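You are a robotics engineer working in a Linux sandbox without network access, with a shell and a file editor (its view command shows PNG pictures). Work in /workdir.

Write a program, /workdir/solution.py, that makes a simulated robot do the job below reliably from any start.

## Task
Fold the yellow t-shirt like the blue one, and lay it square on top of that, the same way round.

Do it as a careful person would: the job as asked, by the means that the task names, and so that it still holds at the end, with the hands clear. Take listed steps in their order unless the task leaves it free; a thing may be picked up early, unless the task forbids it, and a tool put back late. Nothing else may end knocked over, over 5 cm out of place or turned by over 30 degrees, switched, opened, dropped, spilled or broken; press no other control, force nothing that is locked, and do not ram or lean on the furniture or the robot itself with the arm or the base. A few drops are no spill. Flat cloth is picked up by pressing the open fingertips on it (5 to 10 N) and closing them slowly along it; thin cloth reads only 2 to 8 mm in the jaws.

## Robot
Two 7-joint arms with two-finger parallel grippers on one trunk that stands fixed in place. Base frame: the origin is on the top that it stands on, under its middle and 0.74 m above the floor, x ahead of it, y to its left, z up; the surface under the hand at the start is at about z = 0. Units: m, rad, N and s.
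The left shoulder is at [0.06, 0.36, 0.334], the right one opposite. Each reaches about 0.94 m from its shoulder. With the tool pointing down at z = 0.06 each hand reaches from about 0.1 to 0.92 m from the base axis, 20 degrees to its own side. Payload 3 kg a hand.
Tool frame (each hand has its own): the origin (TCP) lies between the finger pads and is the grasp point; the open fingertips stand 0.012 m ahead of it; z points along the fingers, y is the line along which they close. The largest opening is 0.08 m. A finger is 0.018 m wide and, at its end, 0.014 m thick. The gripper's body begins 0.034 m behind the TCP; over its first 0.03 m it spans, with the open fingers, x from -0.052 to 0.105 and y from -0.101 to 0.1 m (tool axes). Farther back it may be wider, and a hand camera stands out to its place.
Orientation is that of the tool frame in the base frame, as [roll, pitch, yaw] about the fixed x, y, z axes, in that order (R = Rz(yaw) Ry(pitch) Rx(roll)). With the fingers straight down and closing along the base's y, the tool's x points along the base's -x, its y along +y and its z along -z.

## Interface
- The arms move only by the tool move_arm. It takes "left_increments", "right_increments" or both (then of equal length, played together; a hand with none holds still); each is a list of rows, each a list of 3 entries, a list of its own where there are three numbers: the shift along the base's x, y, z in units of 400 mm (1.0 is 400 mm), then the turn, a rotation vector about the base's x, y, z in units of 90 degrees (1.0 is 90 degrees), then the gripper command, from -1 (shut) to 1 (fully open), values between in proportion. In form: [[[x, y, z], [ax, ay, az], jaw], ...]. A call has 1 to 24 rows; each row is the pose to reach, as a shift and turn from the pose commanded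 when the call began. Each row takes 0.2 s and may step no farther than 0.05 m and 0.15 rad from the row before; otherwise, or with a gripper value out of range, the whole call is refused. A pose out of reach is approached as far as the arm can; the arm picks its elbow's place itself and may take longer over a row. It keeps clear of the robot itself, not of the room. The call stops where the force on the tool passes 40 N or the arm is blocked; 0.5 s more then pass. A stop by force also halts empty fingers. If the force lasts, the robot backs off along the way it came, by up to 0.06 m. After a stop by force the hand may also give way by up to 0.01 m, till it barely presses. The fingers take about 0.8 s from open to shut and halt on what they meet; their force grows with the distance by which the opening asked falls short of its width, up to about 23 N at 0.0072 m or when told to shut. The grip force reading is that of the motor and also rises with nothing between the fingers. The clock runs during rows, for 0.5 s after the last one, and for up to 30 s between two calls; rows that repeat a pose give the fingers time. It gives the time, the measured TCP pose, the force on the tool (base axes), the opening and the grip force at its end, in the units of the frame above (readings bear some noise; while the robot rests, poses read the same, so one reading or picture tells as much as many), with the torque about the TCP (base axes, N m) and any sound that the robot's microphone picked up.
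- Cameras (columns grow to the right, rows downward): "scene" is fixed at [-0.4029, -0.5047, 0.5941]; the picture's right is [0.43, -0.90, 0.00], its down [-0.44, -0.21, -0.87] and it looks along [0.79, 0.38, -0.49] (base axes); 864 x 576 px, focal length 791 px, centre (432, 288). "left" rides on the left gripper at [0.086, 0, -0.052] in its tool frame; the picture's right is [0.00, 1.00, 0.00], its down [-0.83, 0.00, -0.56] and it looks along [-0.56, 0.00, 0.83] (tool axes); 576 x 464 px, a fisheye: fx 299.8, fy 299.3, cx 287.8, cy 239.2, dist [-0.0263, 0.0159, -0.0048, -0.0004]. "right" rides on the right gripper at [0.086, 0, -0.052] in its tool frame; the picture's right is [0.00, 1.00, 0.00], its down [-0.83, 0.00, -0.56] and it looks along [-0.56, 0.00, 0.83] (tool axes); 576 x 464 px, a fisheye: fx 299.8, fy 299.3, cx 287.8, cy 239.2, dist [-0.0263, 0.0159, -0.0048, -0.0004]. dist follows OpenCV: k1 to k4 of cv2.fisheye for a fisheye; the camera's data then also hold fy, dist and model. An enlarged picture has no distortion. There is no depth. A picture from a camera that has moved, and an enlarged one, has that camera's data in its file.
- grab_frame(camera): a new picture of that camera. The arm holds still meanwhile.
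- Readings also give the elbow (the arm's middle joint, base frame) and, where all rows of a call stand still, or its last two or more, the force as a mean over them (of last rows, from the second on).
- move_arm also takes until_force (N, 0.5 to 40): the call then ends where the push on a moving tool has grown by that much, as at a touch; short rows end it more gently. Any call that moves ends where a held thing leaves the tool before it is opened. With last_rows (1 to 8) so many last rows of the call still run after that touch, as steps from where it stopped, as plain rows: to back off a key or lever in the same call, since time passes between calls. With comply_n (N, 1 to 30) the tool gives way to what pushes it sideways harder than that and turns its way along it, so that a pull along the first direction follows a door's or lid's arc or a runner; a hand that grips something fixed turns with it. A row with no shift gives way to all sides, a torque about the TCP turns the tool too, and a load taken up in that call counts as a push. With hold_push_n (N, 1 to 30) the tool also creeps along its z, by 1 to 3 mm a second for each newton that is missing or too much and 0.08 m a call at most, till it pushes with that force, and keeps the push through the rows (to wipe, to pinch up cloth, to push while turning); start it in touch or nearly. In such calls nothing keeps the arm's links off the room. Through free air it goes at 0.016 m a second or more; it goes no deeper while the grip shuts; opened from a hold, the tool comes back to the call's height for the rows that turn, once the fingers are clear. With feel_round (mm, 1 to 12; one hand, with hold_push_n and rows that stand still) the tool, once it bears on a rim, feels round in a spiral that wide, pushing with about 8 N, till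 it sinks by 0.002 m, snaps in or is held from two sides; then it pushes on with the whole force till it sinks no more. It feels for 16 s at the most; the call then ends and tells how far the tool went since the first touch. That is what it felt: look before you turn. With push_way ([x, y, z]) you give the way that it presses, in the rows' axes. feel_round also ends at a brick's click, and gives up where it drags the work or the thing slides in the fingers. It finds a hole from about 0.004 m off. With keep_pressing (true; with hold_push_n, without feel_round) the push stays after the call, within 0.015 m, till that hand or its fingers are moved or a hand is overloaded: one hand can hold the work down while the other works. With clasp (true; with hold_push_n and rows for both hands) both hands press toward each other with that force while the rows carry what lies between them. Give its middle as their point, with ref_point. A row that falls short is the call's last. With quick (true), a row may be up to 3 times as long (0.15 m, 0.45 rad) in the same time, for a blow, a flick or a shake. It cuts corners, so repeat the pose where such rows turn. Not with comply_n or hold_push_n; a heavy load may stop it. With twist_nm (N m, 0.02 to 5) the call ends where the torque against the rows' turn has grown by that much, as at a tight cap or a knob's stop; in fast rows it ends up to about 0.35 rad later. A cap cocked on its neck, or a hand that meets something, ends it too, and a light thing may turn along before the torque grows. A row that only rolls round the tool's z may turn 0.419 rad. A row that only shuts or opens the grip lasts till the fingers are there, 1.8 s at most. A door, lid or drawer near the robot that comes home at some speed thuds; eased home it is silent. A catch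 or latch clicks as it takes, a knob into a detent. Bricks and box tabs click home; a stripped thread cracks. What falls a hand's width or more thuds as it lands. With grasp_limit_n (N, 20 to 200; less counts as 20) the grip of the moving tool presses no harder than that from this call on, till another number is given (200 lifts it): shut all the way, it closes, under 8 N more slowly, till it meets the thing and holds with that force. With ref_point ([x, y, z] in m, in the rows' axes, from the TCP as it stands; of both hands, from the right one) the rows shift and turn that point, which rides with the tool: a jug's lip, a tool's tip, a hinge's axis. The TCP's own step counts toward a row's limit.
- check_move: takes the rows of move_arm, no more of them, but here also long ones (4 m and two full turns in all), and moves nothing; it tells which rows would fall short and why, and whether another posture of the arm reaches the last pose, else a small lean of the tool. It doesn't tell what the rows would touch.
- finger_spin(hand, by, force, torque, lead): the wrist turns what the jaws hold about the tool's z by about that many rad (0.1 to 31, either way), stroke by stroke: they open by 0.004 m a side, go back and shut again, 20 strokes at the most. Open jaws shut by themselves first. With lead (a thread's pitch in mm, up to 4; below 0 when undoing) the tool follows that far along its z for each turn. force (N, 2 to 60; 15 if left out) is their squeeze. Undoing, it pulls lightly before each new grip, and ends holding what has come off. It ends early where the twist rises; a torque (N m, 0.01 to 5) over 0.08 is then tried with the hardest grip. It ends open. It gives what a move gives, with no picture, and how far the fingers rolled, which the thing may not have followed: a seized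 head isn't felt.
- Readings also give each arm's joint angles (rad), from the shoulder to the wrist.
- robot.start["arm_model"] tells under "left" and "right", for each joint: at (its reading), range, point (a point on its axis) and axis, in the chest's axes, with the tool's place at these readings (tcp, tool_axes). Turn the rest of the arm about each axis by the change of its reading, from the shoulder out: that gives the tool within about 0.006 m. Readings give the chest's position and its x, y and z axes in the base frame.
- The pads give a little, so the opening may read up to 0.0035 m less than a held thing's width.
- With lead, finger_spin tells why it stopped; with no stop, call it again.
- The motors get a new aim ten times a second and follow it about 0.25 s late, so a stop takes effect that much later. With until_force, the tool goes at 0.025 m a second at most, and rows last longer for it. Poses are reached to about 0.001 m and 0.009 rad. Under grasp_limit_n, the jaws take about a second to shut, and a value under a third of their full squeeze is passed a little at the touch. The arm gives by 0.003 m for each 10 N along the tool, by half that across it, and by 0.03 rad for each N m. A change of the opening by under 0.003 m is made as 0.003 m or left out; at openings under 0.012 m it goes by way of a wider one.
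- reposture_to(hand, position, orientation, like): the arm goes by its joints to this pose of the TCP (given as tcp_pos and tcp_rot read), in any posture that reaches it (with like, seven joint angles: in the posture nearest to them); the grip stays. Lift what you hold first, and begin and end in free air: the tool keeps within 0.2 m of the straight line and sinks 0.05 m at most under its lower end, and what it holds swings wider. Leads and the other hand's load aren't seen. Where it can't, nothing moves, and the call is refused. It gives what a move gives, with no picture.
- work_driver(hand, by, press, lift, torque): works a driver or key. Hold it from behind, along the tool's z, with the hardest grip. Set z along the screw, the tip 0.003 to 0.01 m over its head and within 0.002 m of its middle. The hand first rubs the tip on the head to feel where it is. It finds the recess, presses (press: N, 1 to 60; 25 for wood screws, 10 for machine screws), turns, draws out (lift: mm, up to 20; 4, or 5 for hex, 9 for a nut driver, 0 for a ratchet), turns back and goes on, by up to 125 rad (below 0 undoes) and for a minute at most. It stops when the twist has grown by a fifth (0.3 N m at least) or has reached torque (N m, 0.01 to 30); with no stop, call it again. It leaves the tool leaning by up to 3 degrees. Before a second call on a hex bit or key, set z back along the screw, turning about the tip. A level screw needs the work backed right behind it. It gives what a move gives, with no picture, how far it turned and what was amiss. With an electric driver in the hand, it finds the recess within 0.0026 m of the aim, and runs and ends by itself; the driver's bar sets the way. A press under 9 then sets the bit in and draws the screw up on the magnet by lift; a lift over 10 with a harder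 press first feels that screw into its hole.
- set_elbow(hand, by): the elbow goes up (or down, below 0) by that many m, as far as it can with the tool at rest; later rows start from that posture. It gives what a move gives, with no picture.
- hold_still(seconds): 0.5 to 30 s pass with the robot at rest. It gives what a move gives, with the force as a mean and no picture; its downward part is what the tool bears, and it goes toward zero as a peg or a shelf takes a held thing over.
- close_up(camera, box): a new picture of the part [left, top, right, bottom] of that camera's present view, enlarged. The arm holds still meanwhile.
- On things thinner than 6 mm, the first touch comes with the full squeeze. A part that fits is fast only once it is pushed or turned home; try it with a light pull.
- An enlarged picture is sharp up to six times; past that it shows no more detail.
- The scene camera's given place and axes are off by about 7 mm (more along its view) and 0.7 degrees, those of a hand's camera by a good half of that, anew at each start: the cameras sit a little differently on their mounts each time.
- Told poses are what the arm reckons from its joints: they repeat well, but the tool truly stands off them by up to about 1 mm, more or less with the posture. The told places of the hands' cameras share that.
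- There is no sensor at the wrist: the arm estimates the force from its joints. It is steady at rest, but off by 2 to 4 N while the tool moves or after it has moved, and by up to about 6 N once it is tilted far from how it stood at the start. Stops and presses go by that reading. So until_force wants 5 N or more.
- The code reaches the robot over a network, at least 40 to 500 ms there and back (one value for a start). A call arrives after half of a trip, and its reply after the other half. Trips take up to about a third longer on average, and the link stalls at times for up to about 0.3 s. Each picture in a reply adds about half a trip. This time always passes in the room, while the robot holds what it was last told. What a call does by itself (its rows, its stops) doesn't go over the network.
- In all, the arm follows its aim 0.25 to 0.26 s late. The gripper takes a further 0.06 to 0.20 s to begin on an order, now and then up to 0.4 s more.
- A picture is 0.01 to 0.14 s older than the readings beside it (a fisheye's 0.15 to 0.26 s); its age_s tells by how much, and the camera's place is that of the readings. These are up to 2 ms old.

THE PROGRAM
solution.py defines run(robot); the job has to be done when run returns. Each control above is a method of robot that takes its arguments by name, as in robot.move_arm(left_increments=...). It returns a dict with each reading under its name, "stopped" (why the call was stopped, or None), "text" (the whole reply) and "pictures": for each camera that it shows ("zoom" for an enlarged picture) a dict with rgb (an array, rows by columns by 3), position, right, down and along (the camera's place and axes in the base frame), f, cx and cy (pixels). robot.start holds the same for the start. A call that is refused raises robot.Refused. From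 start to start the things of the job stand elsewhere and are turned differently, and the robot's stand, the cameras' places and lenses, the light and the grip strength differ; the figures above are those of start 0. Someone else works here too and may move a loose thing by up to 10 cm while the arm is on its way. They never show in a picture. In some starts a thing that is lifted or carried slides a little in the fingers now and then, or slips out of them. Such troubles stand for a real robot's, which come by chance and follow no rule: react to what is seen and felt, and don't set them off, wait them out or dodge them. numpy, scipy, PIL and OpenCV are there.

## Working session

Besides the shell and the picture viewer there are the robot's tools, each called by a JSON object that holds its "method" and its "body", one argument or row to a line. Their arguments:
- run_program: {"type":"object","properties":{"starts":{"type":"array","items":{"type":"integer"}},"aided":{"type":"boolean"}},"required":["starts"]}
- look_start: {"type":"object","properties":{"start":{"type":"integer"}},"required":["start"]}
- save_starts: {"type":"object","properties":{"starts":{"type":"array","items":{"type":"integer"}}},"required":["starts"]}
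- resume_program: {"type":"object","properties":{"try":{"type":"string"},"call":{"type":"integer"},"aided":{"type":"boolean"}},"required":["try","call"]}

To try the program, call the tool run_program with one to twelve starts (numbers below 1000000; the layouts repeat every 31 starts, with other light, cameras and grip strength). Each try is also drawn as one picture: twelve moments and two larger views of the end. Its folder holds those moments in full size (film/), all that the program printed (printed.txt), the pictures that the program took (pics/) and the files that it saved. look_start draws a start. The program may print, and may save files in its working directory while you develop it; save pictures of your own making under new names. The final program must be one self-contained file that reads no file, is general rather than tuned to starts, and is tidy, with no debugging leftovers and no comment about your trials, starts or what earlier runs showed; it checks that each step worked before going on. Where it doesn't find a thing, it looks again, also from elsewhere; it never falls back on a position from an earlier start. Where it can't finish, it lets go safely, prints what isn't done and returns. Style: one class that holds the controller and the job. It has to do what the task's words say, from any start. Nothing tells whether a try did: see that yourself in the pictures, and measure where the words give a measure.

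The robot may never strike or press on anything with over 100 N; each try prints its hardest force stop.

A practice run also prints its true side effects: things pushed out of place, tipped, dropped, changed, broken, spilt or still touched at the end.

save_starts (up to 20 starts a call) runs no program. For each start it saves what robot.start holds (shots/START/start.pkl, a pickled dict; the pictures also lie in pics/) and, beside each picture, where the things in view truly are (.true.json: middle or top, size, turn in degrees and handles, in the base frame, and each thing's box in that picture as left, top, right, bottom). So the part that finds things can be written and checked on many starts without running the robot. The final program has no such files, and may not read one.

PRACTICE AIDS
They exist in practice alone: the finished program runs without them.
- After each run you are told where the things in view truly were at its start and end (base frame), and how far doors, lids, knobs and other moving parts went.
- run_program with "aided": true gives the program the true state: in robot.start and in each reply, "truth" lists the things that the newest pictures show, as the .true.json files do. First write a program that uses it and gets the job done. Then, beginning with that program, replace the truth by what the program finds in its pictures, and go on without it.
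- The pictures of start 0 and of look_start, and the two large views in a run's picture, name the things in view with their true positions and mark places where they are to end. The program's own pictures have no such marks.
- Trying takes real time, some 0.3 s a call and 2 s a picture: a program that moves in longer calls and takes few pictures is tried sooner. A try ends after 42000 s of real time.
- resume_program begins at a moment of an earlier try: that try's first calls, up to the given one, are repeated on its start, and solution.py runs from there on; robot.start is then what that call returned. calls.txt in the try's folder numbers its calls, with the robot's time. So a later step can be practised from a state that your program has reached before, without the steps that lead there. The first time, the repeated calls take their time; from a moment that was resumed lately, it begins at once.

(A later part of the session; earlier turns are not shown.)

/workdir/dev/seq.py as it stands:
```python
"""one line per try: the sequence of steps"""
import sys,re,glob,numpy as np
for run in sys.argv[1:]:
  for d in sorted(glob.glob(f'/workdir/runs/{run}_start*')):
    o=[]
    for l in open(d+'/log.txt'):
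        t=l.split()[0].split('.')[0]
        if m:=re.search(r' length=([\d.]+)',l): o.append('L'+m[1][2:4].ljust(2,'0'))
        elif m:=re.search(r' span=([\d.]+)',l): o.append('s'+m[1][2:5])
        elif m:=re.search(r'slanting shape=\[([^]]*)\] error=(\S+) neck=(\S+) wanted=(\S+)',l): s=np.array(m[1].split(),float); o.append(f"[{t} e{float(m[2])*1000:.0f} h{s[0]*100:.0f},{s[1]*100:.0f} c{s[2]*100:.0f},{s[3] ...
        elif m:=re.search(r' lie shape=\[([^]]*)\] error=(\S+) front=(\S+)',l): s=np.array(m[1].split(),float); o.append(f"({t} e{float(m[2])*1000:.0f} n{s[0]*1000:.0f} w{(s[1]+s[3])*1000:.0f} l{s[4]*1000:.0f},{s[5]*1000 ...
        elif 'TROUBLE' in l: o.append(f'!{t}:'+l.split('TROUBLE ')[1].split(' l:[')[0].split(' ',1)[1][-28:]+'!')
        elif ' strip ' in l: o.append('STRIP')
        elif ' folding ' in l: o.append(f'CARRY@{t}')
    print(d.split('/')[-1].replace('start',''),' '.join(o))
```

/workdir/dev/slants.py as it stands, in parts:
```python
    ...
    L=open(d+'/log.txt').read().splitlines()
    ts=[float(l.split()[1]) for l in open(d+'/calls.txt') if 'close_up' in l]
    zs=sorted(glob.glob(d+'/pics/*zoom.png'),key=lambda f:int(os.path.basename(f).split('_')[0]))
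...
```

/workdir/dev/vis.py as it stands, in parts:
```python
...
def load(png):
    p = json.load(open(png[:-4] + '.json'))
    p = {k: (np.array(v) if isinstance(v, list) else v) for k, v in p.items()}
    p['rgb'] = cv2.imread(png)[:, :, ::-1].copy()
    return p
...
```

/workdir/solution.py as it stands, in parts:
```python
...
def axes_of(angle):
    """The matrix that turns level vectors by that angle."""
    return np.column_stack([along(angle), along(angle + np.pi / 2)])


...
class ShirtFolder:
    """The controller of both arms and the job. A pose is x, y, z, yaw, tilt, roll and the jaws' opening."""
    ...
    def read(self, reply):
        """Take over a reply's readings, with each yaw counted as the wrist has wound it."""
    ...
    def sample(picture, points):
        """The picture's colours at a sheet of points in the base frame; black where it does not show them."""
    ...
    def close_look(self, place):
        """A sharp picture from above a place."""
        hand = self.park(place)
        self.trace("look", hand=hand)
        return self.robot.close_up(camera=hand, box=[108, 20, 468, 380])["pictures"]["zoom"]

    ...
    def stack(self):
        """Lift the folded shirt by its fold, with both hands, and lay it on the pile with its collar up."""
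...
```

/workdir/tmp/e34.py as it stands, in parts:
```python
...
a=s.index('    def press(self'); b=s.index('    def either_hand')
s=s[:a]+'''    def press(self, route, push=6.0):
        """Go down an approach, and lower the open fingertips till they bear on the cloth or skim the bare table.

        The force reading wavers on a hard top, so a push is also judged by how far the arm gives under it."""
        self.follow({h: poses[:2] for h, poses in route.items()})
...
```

```bash
cd /workdir; cp -r src tmp/src_054; python3 dev/seq.py 054 2>&1 | cut -c1-900; cat dev/oncheck.py; for s in 97 98 101 108 111 112 114 116 121 136; do echo == $s; grep -E " (strip|past|packet|square|check|carry|folding) " runs/054_start$s/log.txt | cut -c1-200; done
```

```text
054_101 L35 L43 s528 [107 e4 h42,17 c5,-18 +] s373 (156 e5 n110 w299 l407,423 B) s394 (197 e3 n77 w232 l424,438 F) s393 (239 e3 n91 w225 l429,440 B) STRIP CARRY@360 !396:e shirt is not folded neatly! L37 L52 s492 [489 e11 h43,23 c4,-9 +] L52 s455 L44 s443 L52 s503 [621 e9 h32,21 c7,-24 +] L52 s525 [696 e4 h45,18 c5,-17 +] s393 (741 e24 n33 w133 l444,342 B) !741:rt does not come to lie flat!
054_103 !23:a hand fell short of its way! L29 L52 s511 [157 e6 h44,14 c6,-20 +] s394 (205 e5 n104 w277 l418,442 F) s394 (246 e2 n79 w238 l432,441 B) STRIP !386:a pinch caught too little! !458:a pinch caught too little! CARRY@502 !508:a hand fell short of its way! !547:e shirt is not folded neatly! L37 L47 s446 L49 s509 [691 e22 h45,13 c3,-17 +]
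054_108 L42 L47 s527 [97 e7 h39,17 c6,-23 +] s38 (144 e4 n107 w298 l411,423 B) s394 (185 e2 n91 w226 l428,439 F) s394 (226 e2 n90 w233 l429,438 B) STRIP CARRY@312 !389:e shirt is not folded neatly! L44 L45 s453 L52 s442 L48 s436 L46 s464 [581 e7 h38,18 c3,-8 +] L45 s477 L52 s492 [688 e7 h39,20 c1,-10 +] !719:a pinch caught too little! [726 e7 h38,20 c2,-11 +] s366 (773 e24 n155 w101 l370,323 B) !773:rt does not come to lie flat!
054_111 L35 L52 s527 [99 e4 h42,16 c6,-21 +] s378 (142 e3 n109 w280 l409,434 B) s394 (185 e2 n80 w232 l431,436 F) s393 (225 e2 n85 w223 l430,436 B) STRIP CARRY@365
054_112 L42 L46 s438 L50 s428 L42 L52 s406 L44 s455 [205 e6 h42,16 c13,-16 +] s393 (247 e4 n115 w276 l415,428 B) s394 (287 e3 n79 w240 l428,431 F) s394 (326 e3 n82 w232 l423,440 B) STRIP CARRY@442 !480:e shirt is not folded neatly! L31 L49 s457 L52 s527 [603 e8 h39,22 c4,-12 +] L52 s524 [681 e5 h42,16 c5,-20 +] s391 (728 e5 n107 w253 l397,423 B) s394 (768 e8 n76 w286 l433,387 F) s356 (810 e7 n86 w209 l396,403 B)
054_114 L41 L49 s529 [95 e9 h39,16 c8,-21 +] s373 (140 e5 n104 w275 l395,426 B) s392 (182 e3 n90 w235 l424,437 F) s394 (224 e2 n89 w224 l425,439 B) STRIP CARRY@345 !385:s not of the blue one's size! L42 L44 s414 L50 s477 [496 e6 h38,16 c0,-12 +] L45 s501 [561 e9 h41,18 c2,-11 +] L52 s517 [630 e6 h41,17 c9,-21 +] s388 (685 e6 n120 w240 l387,428 F) s394 (724 e3 n87 w207 l419,431 B) STRIP !800:e shirt is not folded neatly!
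054_116 L35 L51 s517 [95 e4 h44,14 c6,-20 +] s392 (140 e3 n108 w258 l418,424 B) s394 (181 e2 n76 w228 l422,435 F) s392 (223 e2 n83 w235 l429,431 B) STRIP CARRY@342
054_121 L37 !42: end did not reach the table! L44 L52 s487 [144 e10 h41,22 c3,-8 +] L52 s529 [215 e4 h41,17 c8,-21 +] s39 (261 e6 n113 w248 l391,428 F) s395 (301 e3 n76 w239 l435,426 B) STRIP !359:omething stands under a hand! STRIP CARRY@478 !499:a hand fell short of its way! !514:e shirt is not folded neatly! L32 L47 s448 L49 !600:no clear way for the arms!
054_130 L38 L45 s42 L48 s436 L52 s513 [171 e5 h44,15 c3,-14 -] L46 s461 L52 s446 L49 s476 [308 e9 h38,13 c8,-26 -] L49 s507 [380 e8 h43,17 c10,-20 -] L47 s425 L52 s428 L52 s483 [501 e10 h33,18 c8,-23 +] L48 s443 L52 s512 [596 e11 h40,20 c1,-7 -] L52 s529 [672 e9 h41,16 c8,-20 -]
054_136 !11:a hand fell short of its way! L40 L50 s405 L48 s47 [123 e9 h43,16 c2,-10 +] L52 s469 L52 s5 [215 e7 h39,15 c7,-22 +] s35 (253 e9 n102 w228 l373,402 B) s394 (291 e3 n77 w213 l425,432 F) s394 (323 e3 n79 w233 l429,436 B) STRIP CARRY@429 !481:e shirt is not folded neatly! L26 L47 s475 L50 s43 L49 s458 [629 e4 h41,15 c5,-13 +] L43 s422 L47 s429
054_97 L35 L52 s512 [90 e6 h44,18 c5,-17 +] s393 (142 e4 n98 w293 l433,411 B) s394 (183 e5 n74 w231 l428,428 F) s394 (226 e4 n78 w220 l440,428 B) STRIP !254:des are not folded in neatly! L46 L48 s523 [361 e4 h43,16 c4,-18 +] s394 (418 e15 n107 w231 l391,363 B) s394 (463 e4 n78 w235 l423,438 F) s395 (506 e3 n83 w236 l431,437 B) STRIP CARRY@622 !672:s not of the blue one's size!
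054_98 L41 L50 s528 [94 e8 h43,14 c8,-21 +] s374 (143 e4 n93 w263 l414,421 B) s394 (181 e3 n89 w231 l425,435 F) s393 (224 e3 n87 w224 l425,436 B) STRIP CARRY@330
"""evaluate the check's measures on all zoom pictures in which the yellow shirt lies on the pile"""
import sys,re; sys.path[:0]=['/workdir/dev','/workdir']
import numpy as np, cv2, glob, vis, os
from solution import *
np.set_printoptions(precision=3,suppress=True,linewidth=200)
class X(ShirtFolder):
    def __init__(s): pass
    def trace(s,*w,**k):
        k.pop('lines',0); print('   ',w[0],*(f'{a}={np.round(b,3)}' for a,b in k.items()))
    def look(s,height=.004): return s.p,s.yellow(s.top_view(s.p,height))
    def inspect(s,level):
        try: return super().inspect(level)
        except Mess: print('    not neat'); p,m=s.look(level+.01); return p,m,s.fit_box(m,s.collar)
ims=[]
for r in sys.argv[1:]:
    d=f"/workdir/runs/{r.replace('_','_start')}"; L=open(d+'/log.txt').read()
    v=np.array(re.findall(r'folding.* pile=\[([^]]*)\]',L)[-1].split(),float); x=X(); x.pile=Box(v[:2],*v[2:])
    for f in sorted(glob.glob(d+'/pics/*zoom.png'))[-6:]:
        x.p=vis.load(f); m=x.look(.045)[1]
        if not m.any() or np.linalg.norm(MAP[m].mean(0)-v[:2])>.05: continue
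        if getattr(x,'last',None) is not None and (m^x.last).sum()<60: continue
        x.last=m; x.collar=v[2]; print(r,os.path.basename(f))
        try: x.check(); print('    OK')
        except Mess as e: print('   ',e)
        R=.16; N=320; g=np.stack(np.meshgrid(np.linspace(R,-R,N),np.linspace(R,-R,N),indexing='ij'),2)@axes_of(v[2]).T+v[:2]
        im=np.ascontiguousarray(x.sample(x.p,np.dstack([g,np.full(g.shape[:2],0.045)]))[...,::-1]); cv2.putText(im,f'{r} {os.path.basename(f)[:3]}',(4,16),0,.55,(255,0,255),1)
        h=(np.array([v[4],v[3]])/2/R*N/2).astype(int); cv2.rectangle(im,tuple(N//2-h),tuple(N//2+h),(255,255,0),1); ims.append(im)
ims+=[ims[0]*0]*(-len(ims)%5)
cv2.imwrite('tmp/a.png',np.vstack([np.hstack(ims[i:i+5]) for i in range(0,len(ims),5)]))
== 97
 254.4  1916 strip box=[ 0.305 -0.372 -1.655  0.425  0.149] over=0.017
 254.4  1916 past past=0.002
 533.1  3792 strip box=[ 0.298 -0.375 -1.648  0.424  0.161] over=0.009
 533.1  3792 past past=0.007
 581.0  4024 packet box=[ 0.297 -0.086 -1.617  0.21   0.169] over=0.008 fill=1.014
 581.0  4024 carry hang=0.185 gaps=[0.038 0.04 ] options=[([0.0, 0.0, 0.0, 0.0, 0.0], 'left'), ([0.0, 0.0, 0.0, 0.0, 0.0], 'right'), ([-0.16, -0.27, -0.24, 0.0, 1.03], 'left'), ([-0.07, -0.16, -0.4, 0
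 622.8  4204 folding lead=left drawn=[0. 0.] pile=[ 0.294  0.247 -2.756  0.215  0.177] end=[ 2.047  0.39   0.637  1.868 -0.433  0.213]
 664.9  4671 square miss=0.028 shift=[0.012 0.017] turn=0.033
 664.9  4673 packet box=[ 0.3    0.268 -2.789  0.204  0.186] over=0.01 fill=1.008
 664.9  4678 check front=0.662 offset=[-0.001 -0.003] bare=0.009 rough=0.13099999725818634 miss=0.028 turn=-0.033 size=[0.217 0.201]
 672.5  4678 state TROUBLE check the shirt is not of the blue one's size l:[ 0.36   0.505  0.3   -0.     0.569  0.004] F[0.6, 0.0, 0.7] w=0.08 q=[0.0, -0.3, -0.4, 2.4, -0.3, 1.6, -0.2] r:[ 0.38  -0.34
== 98
 248.1  1844 strip box=[ 0.319 -0.375 -1.613  0.419  0.17 ] over=0.007
 248.1  1844 past past=0.004
 289.6  2103 packet box=[ 0.33  -0.083 -1.642  0.204  0.171] over=0.006 fill=1.015
 289.6  2103 carry hang=0.176 gaps=[0.038 0.042] options=[([0.0, 0.0, 0.0, 0.0, 0.0], 'left'), ([0.0, 0.0, 0.0, 0.0, 0.0], 'right'), ([-0.14, -0.09, -0.06, 0.0, 1.06], 'left'), ([-0.29, -0.18, -0.66, 
 330.2  2325 folding lead=left drawn=[0. 0.] pile=[0.319 0.235 3.01  0.211 0.174] end=[ 1.478  0.538  0.224  1.466 -0.138  0.394]
 356.4  2664 square miss=0.022 shift=[-0.005 -0.008] turn=-0.051
 356.4  2666 packet box=[0.315 0.231 3.062 0.218 0.183] over=0.01 fill=1.017
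 356.4  2672 check front=0.823 offset=[-0.001  0.002] bare=0.0 rough=0.08299999684095383 miss=0.022 turn=0.052 size=[0.228 0.2  ]
== 101
 264.4  2109 strip box=[ 0.317 -0.374 -1.639  0.426  0.167] over=0.008
 264.4  2109 past past=0.003
 310.6  2263 packet box=[ 0.322 -0.158 -1.667  0.203  0.169] over=0.012 fill=1.019
 310.6  2263 carry hang=0.181 gaps=[0.038 0.04 ] options=[([0.0, 0.0, 0.0, 0.0, 0.0], 'left'), ([0.0, 0.0, 0.0, 0.0, 0.0], 'right'), ([-0.1, -0.12, 0.0, 0.0, 1.02], 'left'), ([-0.16, -0.16, 0.29, 0.0,
 360.3  2525 folding lead=left drawn=[0. 0.] pile=[ 0.253  0.105 -2.916  0.215  0.177] end=[-1.323 -0.086 -0.656  1.734 -0.05   0.333]
 396.9  3001 square miss=0.033 shift=[ 0.005 -0.011] turn=0.08
 396.9  3003 packet box=[ 0.264  0.095 -2.998  0.22   0.202] over=0.012 fill=0.986
 396.9  3003 state TROUBLE check the shirt is not folded neatly l:[ 0.361  0.104  0.52  -0.004  0.351  0.002] F[0.3, 1.6, 0.0] w=0.0774 q=[0.7, -0.3, -0.1, 1.9, 0.2, 1.8, 0.6] r:[ 0.38  -0.341  0.52  
== 108
 251.7  1905 strip box=[ 0.34  -0.365 -1.602  0.424  0.179] over=0.015
 251.7  1905 past past=0.003
 297.5  2094 packet box=[ 0.336 -0.086 -1.633  0.204  0.192] over=0.012 fill=1.015
 297.5  2094 carry hang=0.178 gaps=[0.038 0.04 ] options=[([0.0, 0.0, 0.0, 0.0, 0.0], 'left'), ([0.0, 0.0, 0.0, 0.0, 0.0], 'right'), ([-0.4, -0.15, -0.97, 0.0, 1.07], 'left'), ([-0.39, -0.17, -0.88, 0
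 312.6  2172 folding lead=left drawn=[0. 0.] pile=[0.288 0.209 2.814 0.214 0.177] end=[ 1.244  0.253  0.407  1.241 -0.332  0.405]
 348.2  2553 square miss=0.028 shift=[-0.01  -0.012] turn=-0.008
 369.0  2693 square miss=0.03 shift=[-0.016 -0.014] turn=-0.097
 389.4  2863 packet box=[0.275 0.195 2.943 0.204 0.183] over=0.016 fill=1.018
 389.4  2863 state TROUBLE check the shirt is not folded neatly l:[0.36  0.209 0.52  0.002 0.353 0.004] F[0.2, -1.4, -0.8] w=0.0801 q=[0.7, -0.5, -0.2, 2.0, 0.1, 1.9, 0.5] r:[ 0.38  -0.34   0.52   0.0
== 111
 253.2  1909 strip box=[ 0.285 -0.385 -1.695  0.422  0.157] over=0.008
 253.2  1909 past past=0.008
 314.3  2162 packet box=[ 0.319 -0.117 -1.663  0.207  0.168] over=0.008 fill=1.014
 314.3  2162 carry hang=0.179 gaps=[0.038 0.042] options=[([0.0, 0.0, 0.0, 0.0, 0.0], 'left'), ([0.0, 0.0, 0.0, 0.0, 0.0], 'right'), ([-0.11, -0.12, -0.12, 0.0, 1.02], 'left'), ([-0.11, -0.16, -0.49, 
 365.6  2435 folding lead=left drawn=[0. 0.] pile=[ 0.343  0.224 -2.998  0.215  0.177] end=[-1.41  -0.298 -0.42   4.822  0.528  0.044]
 413.2  2912 square miss=0.022 shift=[ 0.001 -0.011] turn=-0.045
 416.4  2915 packet box=[ 0.348  0.219 -2.958  0.211  0.181] over=0.011 fill=1.012
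 416.4  2920 check front=0.51 offset=[-0.001  0.01 ] bare=0.0 rough=0.09300000220537186 miss=0.022 turn=0.04 size=[0.222 0.197]
== 112
 352.5  2989 strip box=[0.282 0.367 1.651 0.419 0.151] over=0.006
 352.5  2989 past past=0.007
 397.0  3205 packet box=[0.286 0.129 1.672 0.206 0.159] over=0.004 fill=1.015
 397.0  3205 carry hang=0.178 gaps=[0.039 0.038] options=[([0.0, 0.0, 0.0, 0.0, 0.0], 'right'), ([0.0, 0.0, 0.0, 0.0, 0.0], 'left'), ([0.2, -0.03, 0.0, 0.0, 0.02], 'left'), ([0.18, -0.06, 0.55, 0.0, 0
 442.6  3562 folding lead=left drawn=[-0.198  0.031] pile=[ 0.203 -0.155  0.465  0.216  0.177] end=[-1.2   -0.385 -0.138  2.093 -0.403 -0.035]
 478.9  4116 square miss=0.03 shift=[-0.005 -0.024] turn=-0.097
 480.4  4119 packet box=[ 0.196 -0.131  0.567  0.212  0.171] over=0.019 fill=1.008
 480.4  4119 state TROUBLE check the shirt is not folded neatly l:[0.38  0.341 0.52  0.002 0.353 0.001] F[-2.5, -1.0, -1.2] w=0.0801 q=[0.1, -0.5, -0.0, 2.0, 0.0, 1.9, 0.1] r:[ 0.36  -0.129  0.52   0.
== 114
 251.2  1837 strip box=[ 0.318 -0.375 -1.627  0.422  0.17 ] over=0.005
 251.2  1837 past past=0.006
 299.2  2084 packet box=[ 0.331 -0.127 -1.643  0.211  0.175] over=0.004 fill=1.009
 299.2  2084 carry hang=0.178 gaps=[0.038 0.044] options=[([0.0, 0.0, 0.0, 0.0, 0.0], 'left'), ([0.0, 0.0, 0.0, 0.0, 0.0], 'right'), ([-0.2, -0.16, -0.44, 0.0, 1.03], 'left'), ([-0.22, -0.16, -0.15, 0
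 345.1  2553 folding lead=right drawn=[0. 0.] pile=[0.208 0.155 3.086 0.216 0.178] end=[ 1.612  0.471  0.449  1.51  -0.185  0.336]
 374.9  2976 square miss=0.017 shift=[ 0.006 -0.006] turn=0.018
 374.9  2977 packet box=[0.217 0.148 3.068 0.204 0.186] over=0.011 fill=1.013
 374.9  2985 check front=0.68 offset=[-0.004  0.015] bare=0.003 rough=0.11400000005960464 miss=0.017 turn=-0.019 size=[0.217 0.2  ]
 385.2  2985 state TROUBLE check the shirt is not of the blue one's size l:[ 0.36   0.399  0.3   -0.005  0.571 -0.002] F[-4.2, 1.4, 3.8] w=0.0799 q=[-0.0, -0.3, -0.1, 2.5, -0.1, 1.6, -0.1] r:[ 0.38  -
 749.8  5639 strip box=[ 0.321 -0.37  -1.612  0.415  0.17 ] over=0.008
 749.8  5639 past past=0.015
 800.1  5841 packet box=[ 0.315 -0.093 -1.621  0.2    0.18 ] over=0.015 fill=1.012
== 116
 249.7  1924 strip box=[ 0.306 -0.373 -1.63   0.421  0.164] over=0.008
 249.7  1924 past past=0.003
 294.8  2132 packet box=[ 0.312 -0.121 -1.612  0.202  0.17 ] over=0.005 fill=1.011
 294.8  2132 carry hang=0.173 gaps=[0.038 0.04 ] options=[([0.0, 0.0, 0.0, 0.0, 0.0], 'left'), ([0.0, 0.0, 0.0, 0.0, 0.0], 'right'), ([-0.01, 0.16, 0.73, -0.06, 0.18], 'right'), ([-0.41, -0.1, -0.8, 0
 342.8  2406 folding lead=left drawn=[0. 0.] pile=[0.251 0.166 2.719 0.213 0.176] end=[-2.142 -0.231 -0.448  4.112  0.468 -0.255]
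 397.9  2929 square miss=0.012 shift=[0.003 0.005] turn=0.007
 400.3  2932 packet box=[0.259 0.169 2.711 0.211 0.174] over=0.01 fill=1.021
 400.3  2939 check front=0.893 offset=[0.002 0.001] bare=0.0 rough=0.09399999678134918 miss=0.014 turn=-0.008 size=[0.221 0.191]
== 121
 335.0  2333 strip box=[ 0.365 -0.072 -1.576  0.424  0.161] over=0.004
 335.0  2333 past past=0.008
 371.2  2368 strip box=[ 0.365 -0.072 -1.577  0.425  0.161] over=0.004
 371.2  2368 past past=0.008
 427.9  2616 packet box=[ 0.351 -0.077 -1.594  0.206  0.172] over=0.007 fill=0.999
 427.9  2616 carry hang=0.178 gaps=[0.038 0.043] options=[([0.0, 0.0, 0.0, 0.0, 0.0], 'right'), ([0.0, 0.0, 0.0, 0.0, 0.0], 'left'), ([0.18, 0.07, 0.42, 0.06, 0.22], 'right'), ([0.19, 0.06, 0.51, 0.03
 478.3  2858 folding lead=right drawn=[0. 0.] pile=[ 0.289 -0.542 -0.246  0.219  0.181] end=[-2.021 -0.471 -0.114  1.339 -0.481 -0.115]
 514.5  3258 square miss=0.015 shift=[-0.     0.003] turn=-0.028
 514.5  3259 packet box=[ 0.288 -0.537 -0.215  0.207  0.183] over=0.02 fill=0.994
 514.5  3259 state TROUBLE check the shirt is not folded neatly l:[ 0.38   0.304  0.52  -0.002  0.349  0.002] F[-0.2, -1.5, 0.1] w=0.08 q=[-0.5, -0.6, 0.5, 2.0, 0.2, 2.0, -0.1] r:[ 0.361 -0.557  0.521
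== 136
 353.6  2585 strip box=[0.357 0.035 1.588 0.421 0.157] over=0.004
 353.6  2585 past past=0.004
 406.7  2772 packet box=[0.356 0.116 1.579 0.207 0.162] over=0.005 fill=1.014
 406.7  2772 carry hang=0.178 gaps=[0.041 0.038] options=[([0.08, 0.18, 0.0, 0.0, 0.02], 'right'), ([0.11, 0.27, -0.16, 0.0, 0.03], 'right')]
 429.8  2891 folding lead=right drawn=[-0.077 -0.184] pile=[ 0.318 -0.507  0.543  0.216  0.177] end=[-1.074 -0.206  0.215  2.188 -0.261 -0.301]
 464.3  3302 square miss=0.03 shift=[-0.021  0.011] turn=-0.072
 481.2  3449 square miss=0.026 shift=[0.003 0.01 ] turn=0.109
 481.2  3450 packet box=[ 0.321 -0.52   0.443  0.222  0.179] over=0.02 fill=1.013
 481.2  3450 state TROUBLE check the shirt is not folded neatly l:[ 0.38   0.312  0.52  -0.004  0.349  0.009] F[0.8, -1.9, -0.9] w=0.0801 q=[0.1, -0.5, 0.0, 2.0, 0.0, 1.9, 0.1] r:[ 0.372 -0.517  0.521
```

```bash
cd /workdir && cat > dev/onpile.py <<'EOF'
"""packet before the carry and every look on the pile, per run"""
import sys,re; sys.path[:0]=['/workdir/dev','/workdir']
import numpy as np, cv2, glob, vis, os
from solution import *
x=ShirtFolder.__new__(ShirtFolder); ims=[]
def cut(p,mid,ang,h,text,size=None,N=330,R=.15):
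    g=np.stack(np.meshgrid(np.linspace(R,-R,N),np.linspace(R,-R,N),indexing='ij'),2)@axes_of(ang).T+mid
    im=x.sample(p,np.dstack([g,np.full(g.shape[:2],h)]))[...,::-1].astype(float)
    im=np.ascontiguousarray(np.clip(im*215/np.percentile(im[...,2],85),0,255).astype(np.uint8))
    cv2.putText(im,text,(4,16),0,.55,(255,255,255),1)
    if size is not None:
        k=(np.array(size[::-1])/2/R*N/2).astype(int); cv2.rectangle(im,tuple(N//2-k),tuple(N//2+k),(255,255,0),1)
    return im
for r in sys.argv[1:]:
    d=f"/workdir/runs/{r.replace('_','_start')}"; L=open(d+'/log.txt').read().splitlines()
    ts=np.array([float(l.split()[1]) for l in open(d+'/calls.txt') if 'close_up' in l])
    zs=sorted(glob.glob(d+'/pics/*zoom.png'),key=lambda f:int(os.path.basename(f).split('_')[0]))
    pic=lambda l:vis.load(zs[int(np.argmin(np.abs(ts-float(l.split()[0]))))])
    vec=lambda l,k:np.array(re.search(k+r'=\[([^]]*)',l)[1].split(),float)
    for i,l in enumerate(L):
        if ' folding ' in l:
            pk=next(m for m in L[:i][::-1] if ' packet ' in m); b=vec(pk,'box'); v=vec(l,'pile')
            sq=next((m for m in L[i:] if ' square miss' in m),None)
            if not sq: continue
            ims.append(cut(pic(pk),b[:2],b[2],.01,r+' before'))
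            ims.append(cut(pic(sq),v[:2],v[2],.045,r,v[3:]))
ims+=[ims[0]*0]*(-len(ims)%6)
cv2.imwrite('tmp/a.png',np.vstack([np.hstack(ims[i:i+6]) for i in range(0,len(ims),6)]))
EOF
python dev/onpile.py 054_97 054_98 054_101 054_108 054_111 054_112 054_114 054_116 054_121 054_136
```

```text
(no output)
```

View /workdir/tmp/a.png

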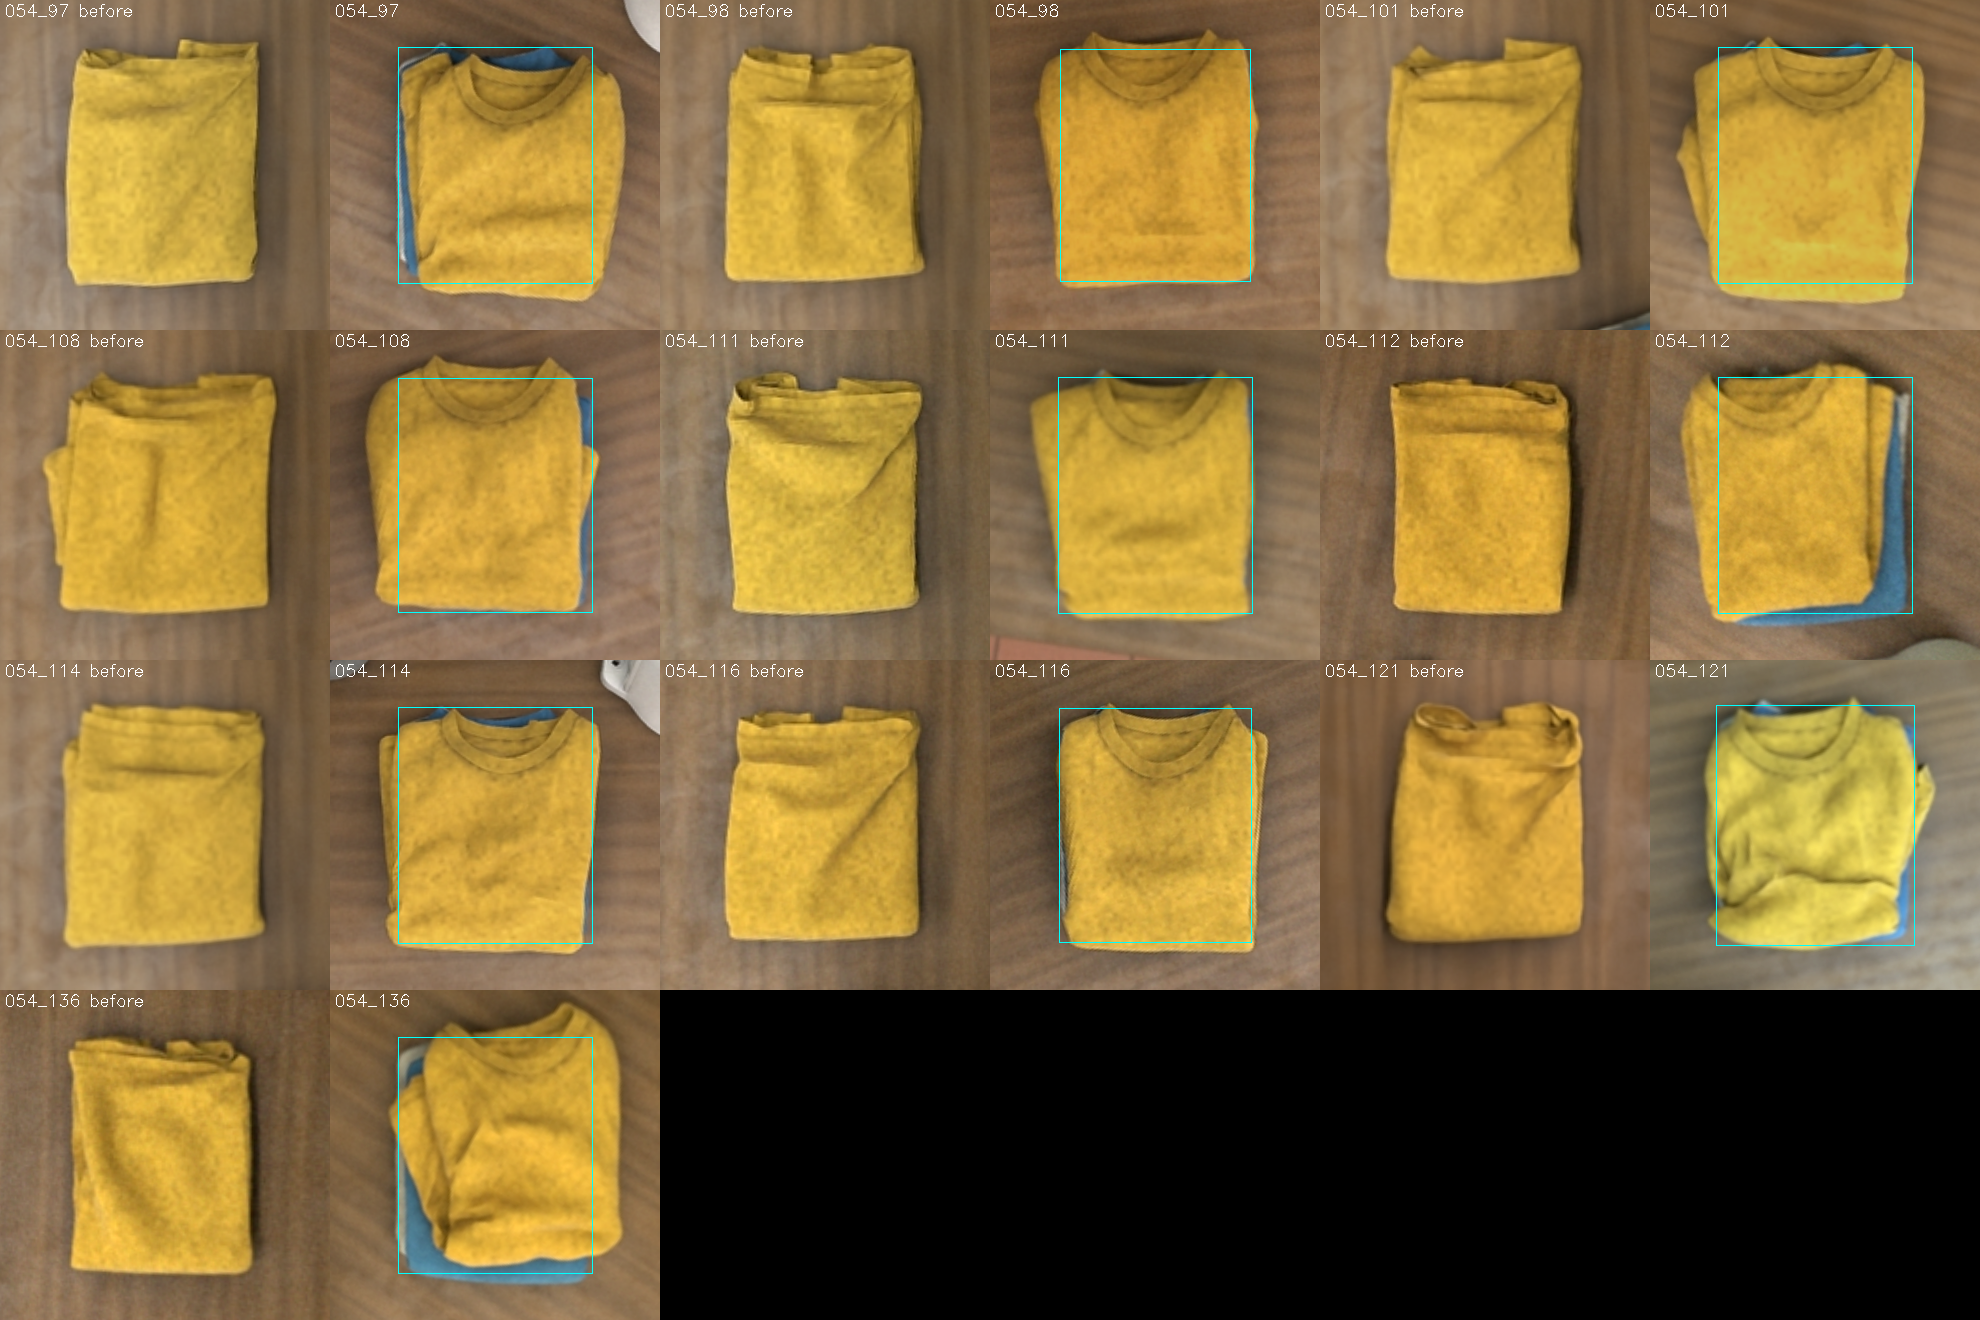

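```bash
cd /workdir && for s in 103 121 136; do echo == $s; grep -B7 -E "TROUBLE.*(fell short|under a hand|no clear)" runs/054_start$s/log.txt | grep -v "cross\|folded" | cut -c1-520; done
```

```text
== 103
   0.0     0 plan cost=0.093 worst=0.0
   3.6     6 survey table=[ 0.658 -0.928  0.476] walls=[-0.2    0.658 -0.948  0.496] pile=[ 0.149 -0.593  0.031  0.218  0.178] shirt=[ 0.216 -0.132]
   3.6     6 plan cost=2.992 worst=0.005
  15.2    15 plan cost=0.077 worst=0.0
  23.5    19 short ['left hand out of reach, approached as far as the arm can: row 14 (row 14: joint 1 at its end (1 is at the shoulder); short by 0.035 m and 0.052 rad)']
  23.5    19 state TROUBLE shake_out a hand fell short of its way l:[ 0.31  -0.097  0.166 -0.416  0.112  0.015] F[-0.6, -0.9, -1.1] w=0.0529 q=[2.9, -1.3, -1.6, 2.1, -1.2, 1.4, 1.4] r:[ 0.36  -0.132  0.519  0.001  0.349  0.002] F[0.1, -1.7, 1.5] w=0.0799 q=[0.7, -0.4, -0.2, 1.9, 0.1, 1.9, 0.6]
--
 497.1  2928 press z=[19.3 19.7] push=[1.  2.7] gave=[0.521 0.654]
 498.2  2943 press z=[18.6 19.1] push=[0.4 2.8] gave=[0.998 0.327]
 499.4  2960 press z=[18.1 19.2] push=[1.2 2.8] gave=[0.976 0.427]
 502.2  3011 pinched l:[ 0.427  0.036  0.019 -3.21   0.066 -0.105] F[-0.4, -2.7, 3.3] w=0.0081 q=[0.4, 0.5, 0.3, 2.3, -0.7, 0.4, -1.9] r:[ 0.294  0.025  0.019  0.016 -0.274  0.114] F[1.6, -1.6, 1.4] w=0.0056 q=[0.9, 0.6, 0.4, 2.3, 1.6, -0.4, -0.4]
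 502.2  3011 folding lead=right drawn=[-0.27  -0.209] pile=[ 0.149 -0.588  0.027  0.221  0.181] end=[-1.233 -0.158  0.222  2.004 -0.275 -0.264]
 507.6  3113 short ['right hand out of reach, approached as far as the arm can: row 13 (row 13: the arm would meet the other arm; short by 0.023 m and 0.087 rad)']
 508.5  3128 short ['right hand out of reach, approached as far as the arm can: row 1 (row 1: the arm would meet the other arm; short by 0.021 m and 0.087 rad)']
 508.5  3128 state TROUBLE stack a hand fell short of its way l:[ 0.438  0.     0.215 -2.685 -0.007  0.006] F[0.4, -0.3, -0.7] w=0.0076 q=[-0.6, 1.3, 1.7, 2.2, -1.3, 1.5, -1.1] r:[ 0.312 -0.014  0.215  0.308 -0.297  0.367] F[0.2, -2.3, -0.4] w=0.0056 q=[-0.6, 0.4, 1.7, 2.4, 2.4, -0.4, -1.8]
== 121
 335.0  2333 half landing=[ 0.356 -0.274] radius=0.194
 335.0  2338   faults [(2, 'r.table', 0.007), (2, 'arms', 0.03), (3, 'arms', 0.036)] {'left': [[0.36, 0.03, 0.3, -2.74, 0.4, 0.37], [0.29, -0.21, 0.06, -3.15, 0.44, -0.0]], 'right': [[0.41, -0.18, 0.3, 2.45, 0.03, 0.52], [0.42, -0.22, 0.06, 3.12, -0.52, -0.08]]}
 335.0  2341   faults [(1, 'l.joint', 0.008), (2, 'l.joint', 0.055), (2, 'l.mast', 0.008), (2, 'r.table', 0.01), (3, 'l.joint', 0.044), (6, 'l.mast', 0.05), (7, 'l.joint', 0.037), (7, 'l.mast', 0.079), (8, 'l.joint', 0.056), (8, 'l.mast', 0.077), (8, 'l.table', 0.013), (9, 'l.joint', 0.054), (9, 'l.mast', 0.074), (9, 'l.table', 0.009)] {'left': [[0.36, 0.03, 0.3, -0.03, -0.05, -0.41], [0.29, -0.21, 0.06, -0.0, -0.59, -0.09]], 'right': [[0.41, -0.18, 0.3, 2.7, -0.74, -0.07], [0.42, -0.22, 0.06, 3.28, -0.54, 0.05]]}
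 335.0  2341 plan cost=13.42 worst=0.008
 335.0  2345   faults [(1, 'l.lag', 0.007), (2, 'l.joint', 0.028), (2, 'l.mast', 0.019), (2, 'l.table', 0.011), (2, 'arms', 0.014), (3, 'l.joint', 0.022), (3, 'l.mast', 0.01), (3, 'arms', 0.013)] {'left': [[0.36, 0.03, 0.3, -0.3, -0.07, -0.24], [0.29, -0.25, 0.06, -0.36, -0.57, -0.38]], 'right': [[0.41, -0.18, 0.3, 0.15, 0.71, 0.43], [0.42, -0.25, 0.06, 0.01, 0.44, 0.08]]}
 335.0  2345 plan cost=11.466 worst=0.007
 353.6  2355 short ['left hand out of reach, approached as far as the arm can: row 3 (row 3: the arm would meet the other arm; short by 0.006 m and 0.07 rad)']
 359.7  2358 state TROUBLE fold_in_half something stands under a hand l:[ 0.299  0.132  0.079 -2.831  0.356 -0.018] F[0.5, -1.3, 1.3] w=0.0332 q=[0.2, 0.0, 0.5, 2.8, -1.4, 0.3, -0.8] r:[ 0.432  0.13   0.09   2.997 -0.815 -0.197] F[1.9, -0.2, 5.3] w=0.0415 q=[2.9, -1.7, -1.7, 1.6, -0.9, 1.3, -1.7]
--
 489.5  3056 state film l:[ 0.431 -0.492  0.279 -1.739 -0.674  0.503] F[1.9, -1.5, -0.2] w=0.0062 q=[1.2, 1.3, 0.0, 0.5, -0.2, 0.6, -0.3] r:[ 0.398 -0.639  0.279  1.329 -0.262  0.009] F[0.6, 3.5, 1.5] w=0.0062 q=[0.1, -0.3, -0.8, 2.4, 0.0, 1.0, -2.1]
 499.2  3197 short ["left hand out of reach, approached as far as the arm can: row 1 (row 1: the arm would meet the robot's body; short by 0.042 m and 0.052 rad)"]
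 499.2  3197 state TROUBLE stack a hand fell short of its way l:[ 0.231 -0.447  0.077 -2.037 -0.489 -0.137] F[0.1, -0.1, 0.3] w=0.0192 q=[1.0, 1.2, 0.6, 1.0, -0.1, 0.7, -0.9] r:[ 0.196 -0.589  0.074  1.341 -0.478 -0.114] F[-0.8, 1.4, 5.2] w=0.0062 q=[0.3, -0.2, -1.6, 2.9, 0.2, 0.6, -2.8]
--
 600.7  4166 tip
 600.7  4166   faults [(0, 'l.mast', 0.023), (1, 'l.joint', 0.022), (1, 'l.mast', 0.009), (2, 'l.joint', 0.034), (2, 'l.mast', 0.012)] {'left': [[0.4, -0.13, 0.16, 1.53, 0.37, 0.52], [0.39, -0.22, 0.02, -1.23, 0.34, 0.0]]}
 600.7  4167   faults [(0, 'l.mast', 0.019), (1, 'l.joint', 0.046), (1, 'l.mast', 0.039), (2, 'l.joint', 0.059), (2, 'l.mast', 0.026)] {'left': [[0.4, -0.13, 0.16, -2.96, 0.75, 0.33], [0.39, -0.22, 0.02, -4.12, 0.72, 0.0]]}
 600.7  4167 plan cost=53.611 worst=0.028
 600.7  4167 state TROUBLE shake_out no clear way for the arms l:[ 0.4   -0.04   0.239 -1.573  0.241  0.007] F[-0.3, -0.5, 0.1] w=0.0781 q=[-1.0, -0.4, 1.9, 2.1, 0.3, 1.1, -0.9] r:[ 0.41  -0.37   0.284  1.618 -0.002 -0.004] F[-1.5, -0.1, 2.3] w=0.0047 q=[-0.1, -0.6, 0.1, 2.8, 0.0, 1.0, -1.7]
== 136
   0.0     0 plan cost=0.057 worst=0.0
   3.4     7 survey table=[ 0.662 -0.926  0.486] walls=[-0.2    0.662 -0.946  0.506] pile=[ 0.318 -0.507  0.552  0.215  0.176] shirt=[ 0.178 -0.15 ]
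   3.4     7 plan cost=0.028 worst=0.0
   8.1    12 plan cost=0.12 worst=0.0
  11.8    14 short ['left hand out of reach, approached as far as the arm can: row 11 (row 11: the arm would meet the other arm; short by 0.01 m and 0.017 rad)']
  11.8    14 state TROUBLE shake_out a hand fell short of its way l:[ 0.311 -0.004  0.246 -0.225  0.381  0.185] F[1.1, -0.3, 0.0] w=0.06 q=[0.7, 0.0, 0.3, 2.2, 0.1, 1.3, 0.6] r:[ 0.36  -0.15   0.52  -0.004  0.35  -0.004] F[-1.0, 1.3, -0.6] w=0.0801 q=[0.7, -0.4, -0.1, 2.0, 0.1, 1.9, 0.6]
```

```bash
cd /workdir && grep -c " short " runs/03[5-7]_start*/log.txt runs/054_start*/log.txt | grep -v ":0"; grep -h " short " runs/03[5-7]_start*/log.txt runs/054_start*/log.txt | cut -c1-300
```

```text
runs/036_start95/log.txt:2
runs/054_start103/log.txt:6
runs/054_start121/log.txt:3
runs/054_start136/log.txt:2
 384.4  1935 short ['right hand out of reach, approached as far as the arm can: row 2 (row 2: the arm would meet the other arm; short by 0.01 m and 0.052 rad)']
 384.4  1935 state TROUBLE stack a hand fell short of its way l:[ 0.238  0.421  0.259 -2.175 -0.253 -0.419] F[-1.3, -0.2, 1.0] w=0.0073 q=[0.7, -1.1, -0.8, 2.9, -0.6, 1.8, -1.8] r:[ 0.149  0.314  0.27   1.02  -0.148  0.849] F[0.7, 0.3, 1.5] w=0.0059 q=[0.7, 0.5, 0.7, 1.9, 0.8, 0.7, -0.4]
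  23.5    19 short ['left hand out of reach, approached as far as the arm can: row 14 (row 14: joint 1 at its end (1 is at the shoulder); short by 0.035 m and 0.052 rad)']
  23.5    19 state TROUBLE shake_out a hand fell short of its way l:[ 0.31  -0.097  0.166 -0.416  0.112  0.015] F[-0.6, -0.9, -1.1] w=0.0529 q=[2.9, -1.3, -1.6, 2.1, -1.2, 1.4, 1.4] r:[ 0.36  -0.132  0.519  0.001  0.349  0.002] F[0.1, -1.7, 1.5] w=0.0799 q=[0.7, -0.4, -0.2, 1.9, 0.1, 1.9, 0.6]
  32.7    27 short ['left hand out of reach, approached as far as the arm can: row 1 (row 1: joint 1 at its end (1 is at the shoulder); short by 0.001 m and 0.052 rad)']
 507.6  3113 short ['right hand out of reach, approached as far as the arm can: row 13 (row 13: the arm would meet the other arm; short by 0.023 m and 0.087 rad)']
 508.5  3128 short ['right hand out of reach, approached as far as the arm can: row 1 (row 1: the arm would meet the other arm; short by 0.021 m and 0.087 rad)']
 508.5  3128 state TROUBLE stack a hand fell short of its way l:[ 0.438  0.     0.215 -2.685 -0.007  0.006] F[0.4, -0.3, -0.7] w=0.0076 q=[-0.6, 1.3, 1.7, 2.2, -1.3, 1.5, -1.1] r:[ 0.312 -0.014  0.215  0.308 -0.297  0.367] F[0.2, -2.3, -0.4] w=0.0056 q=[-0.6, 0.4, 1.7, 2.4, 2.4, -0.4, -1.8]
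 353.6  2355 short ['left hand out of reach, approached as far as the arm can: row 3 (row 3: the arm would meet the other arm; short by 0.006 m and 0.07 rad)']
 499.2  3197 short ["left hand out of reach, approached as far as the arm can: row 1 (row 1: the arm would meet the robot's body; short by 0.042 m and 0.052 rad)"]
 499.2  3197 state TROUBLE stack a hand fell short of its way l:[ 0.231 -0.447  0.077 -2.037 -0.489 -0.137] F[0.1, -0.1, 0.3] w=0.0192 q=[1.0, 1.2, 0.6, 1.0, -0.1, 0.7, -0.9] r:[ 0.196 -0.589  0.074  1.341 -0.478 -0.114] F[-0.8, 1.4, 5.2] w=0.0062 q=[0.3, -0.2, -1.6, 2.9, 0.2, 0.6, -2.8]
  11.8    14 short ['left hand out of reach, approached as far as the arm can: row 11 (row 11: the arm would meet the other arm; short by 0.01 m and 0.017 rad)']
  11.8    14 state TROUBLE shake_out a hand fell short of its way l:[ 0.311 -0.004  0.246 -0.225  0.381  0.185] F[1.1, -0.3, 0.0] w=0.06 q=[0.7, 0.0, 0.3, 2.2, 0.1, 1.3, 0.6] r:[ 0.36  -0.15   0.52  -0.004  0.35  -0.004] F[-1.0, 1.3, -0.6] w=0.0801 q=[0.7, -0.4, -0.1, 2.0, 0.1, 1.9, 0.6]
```

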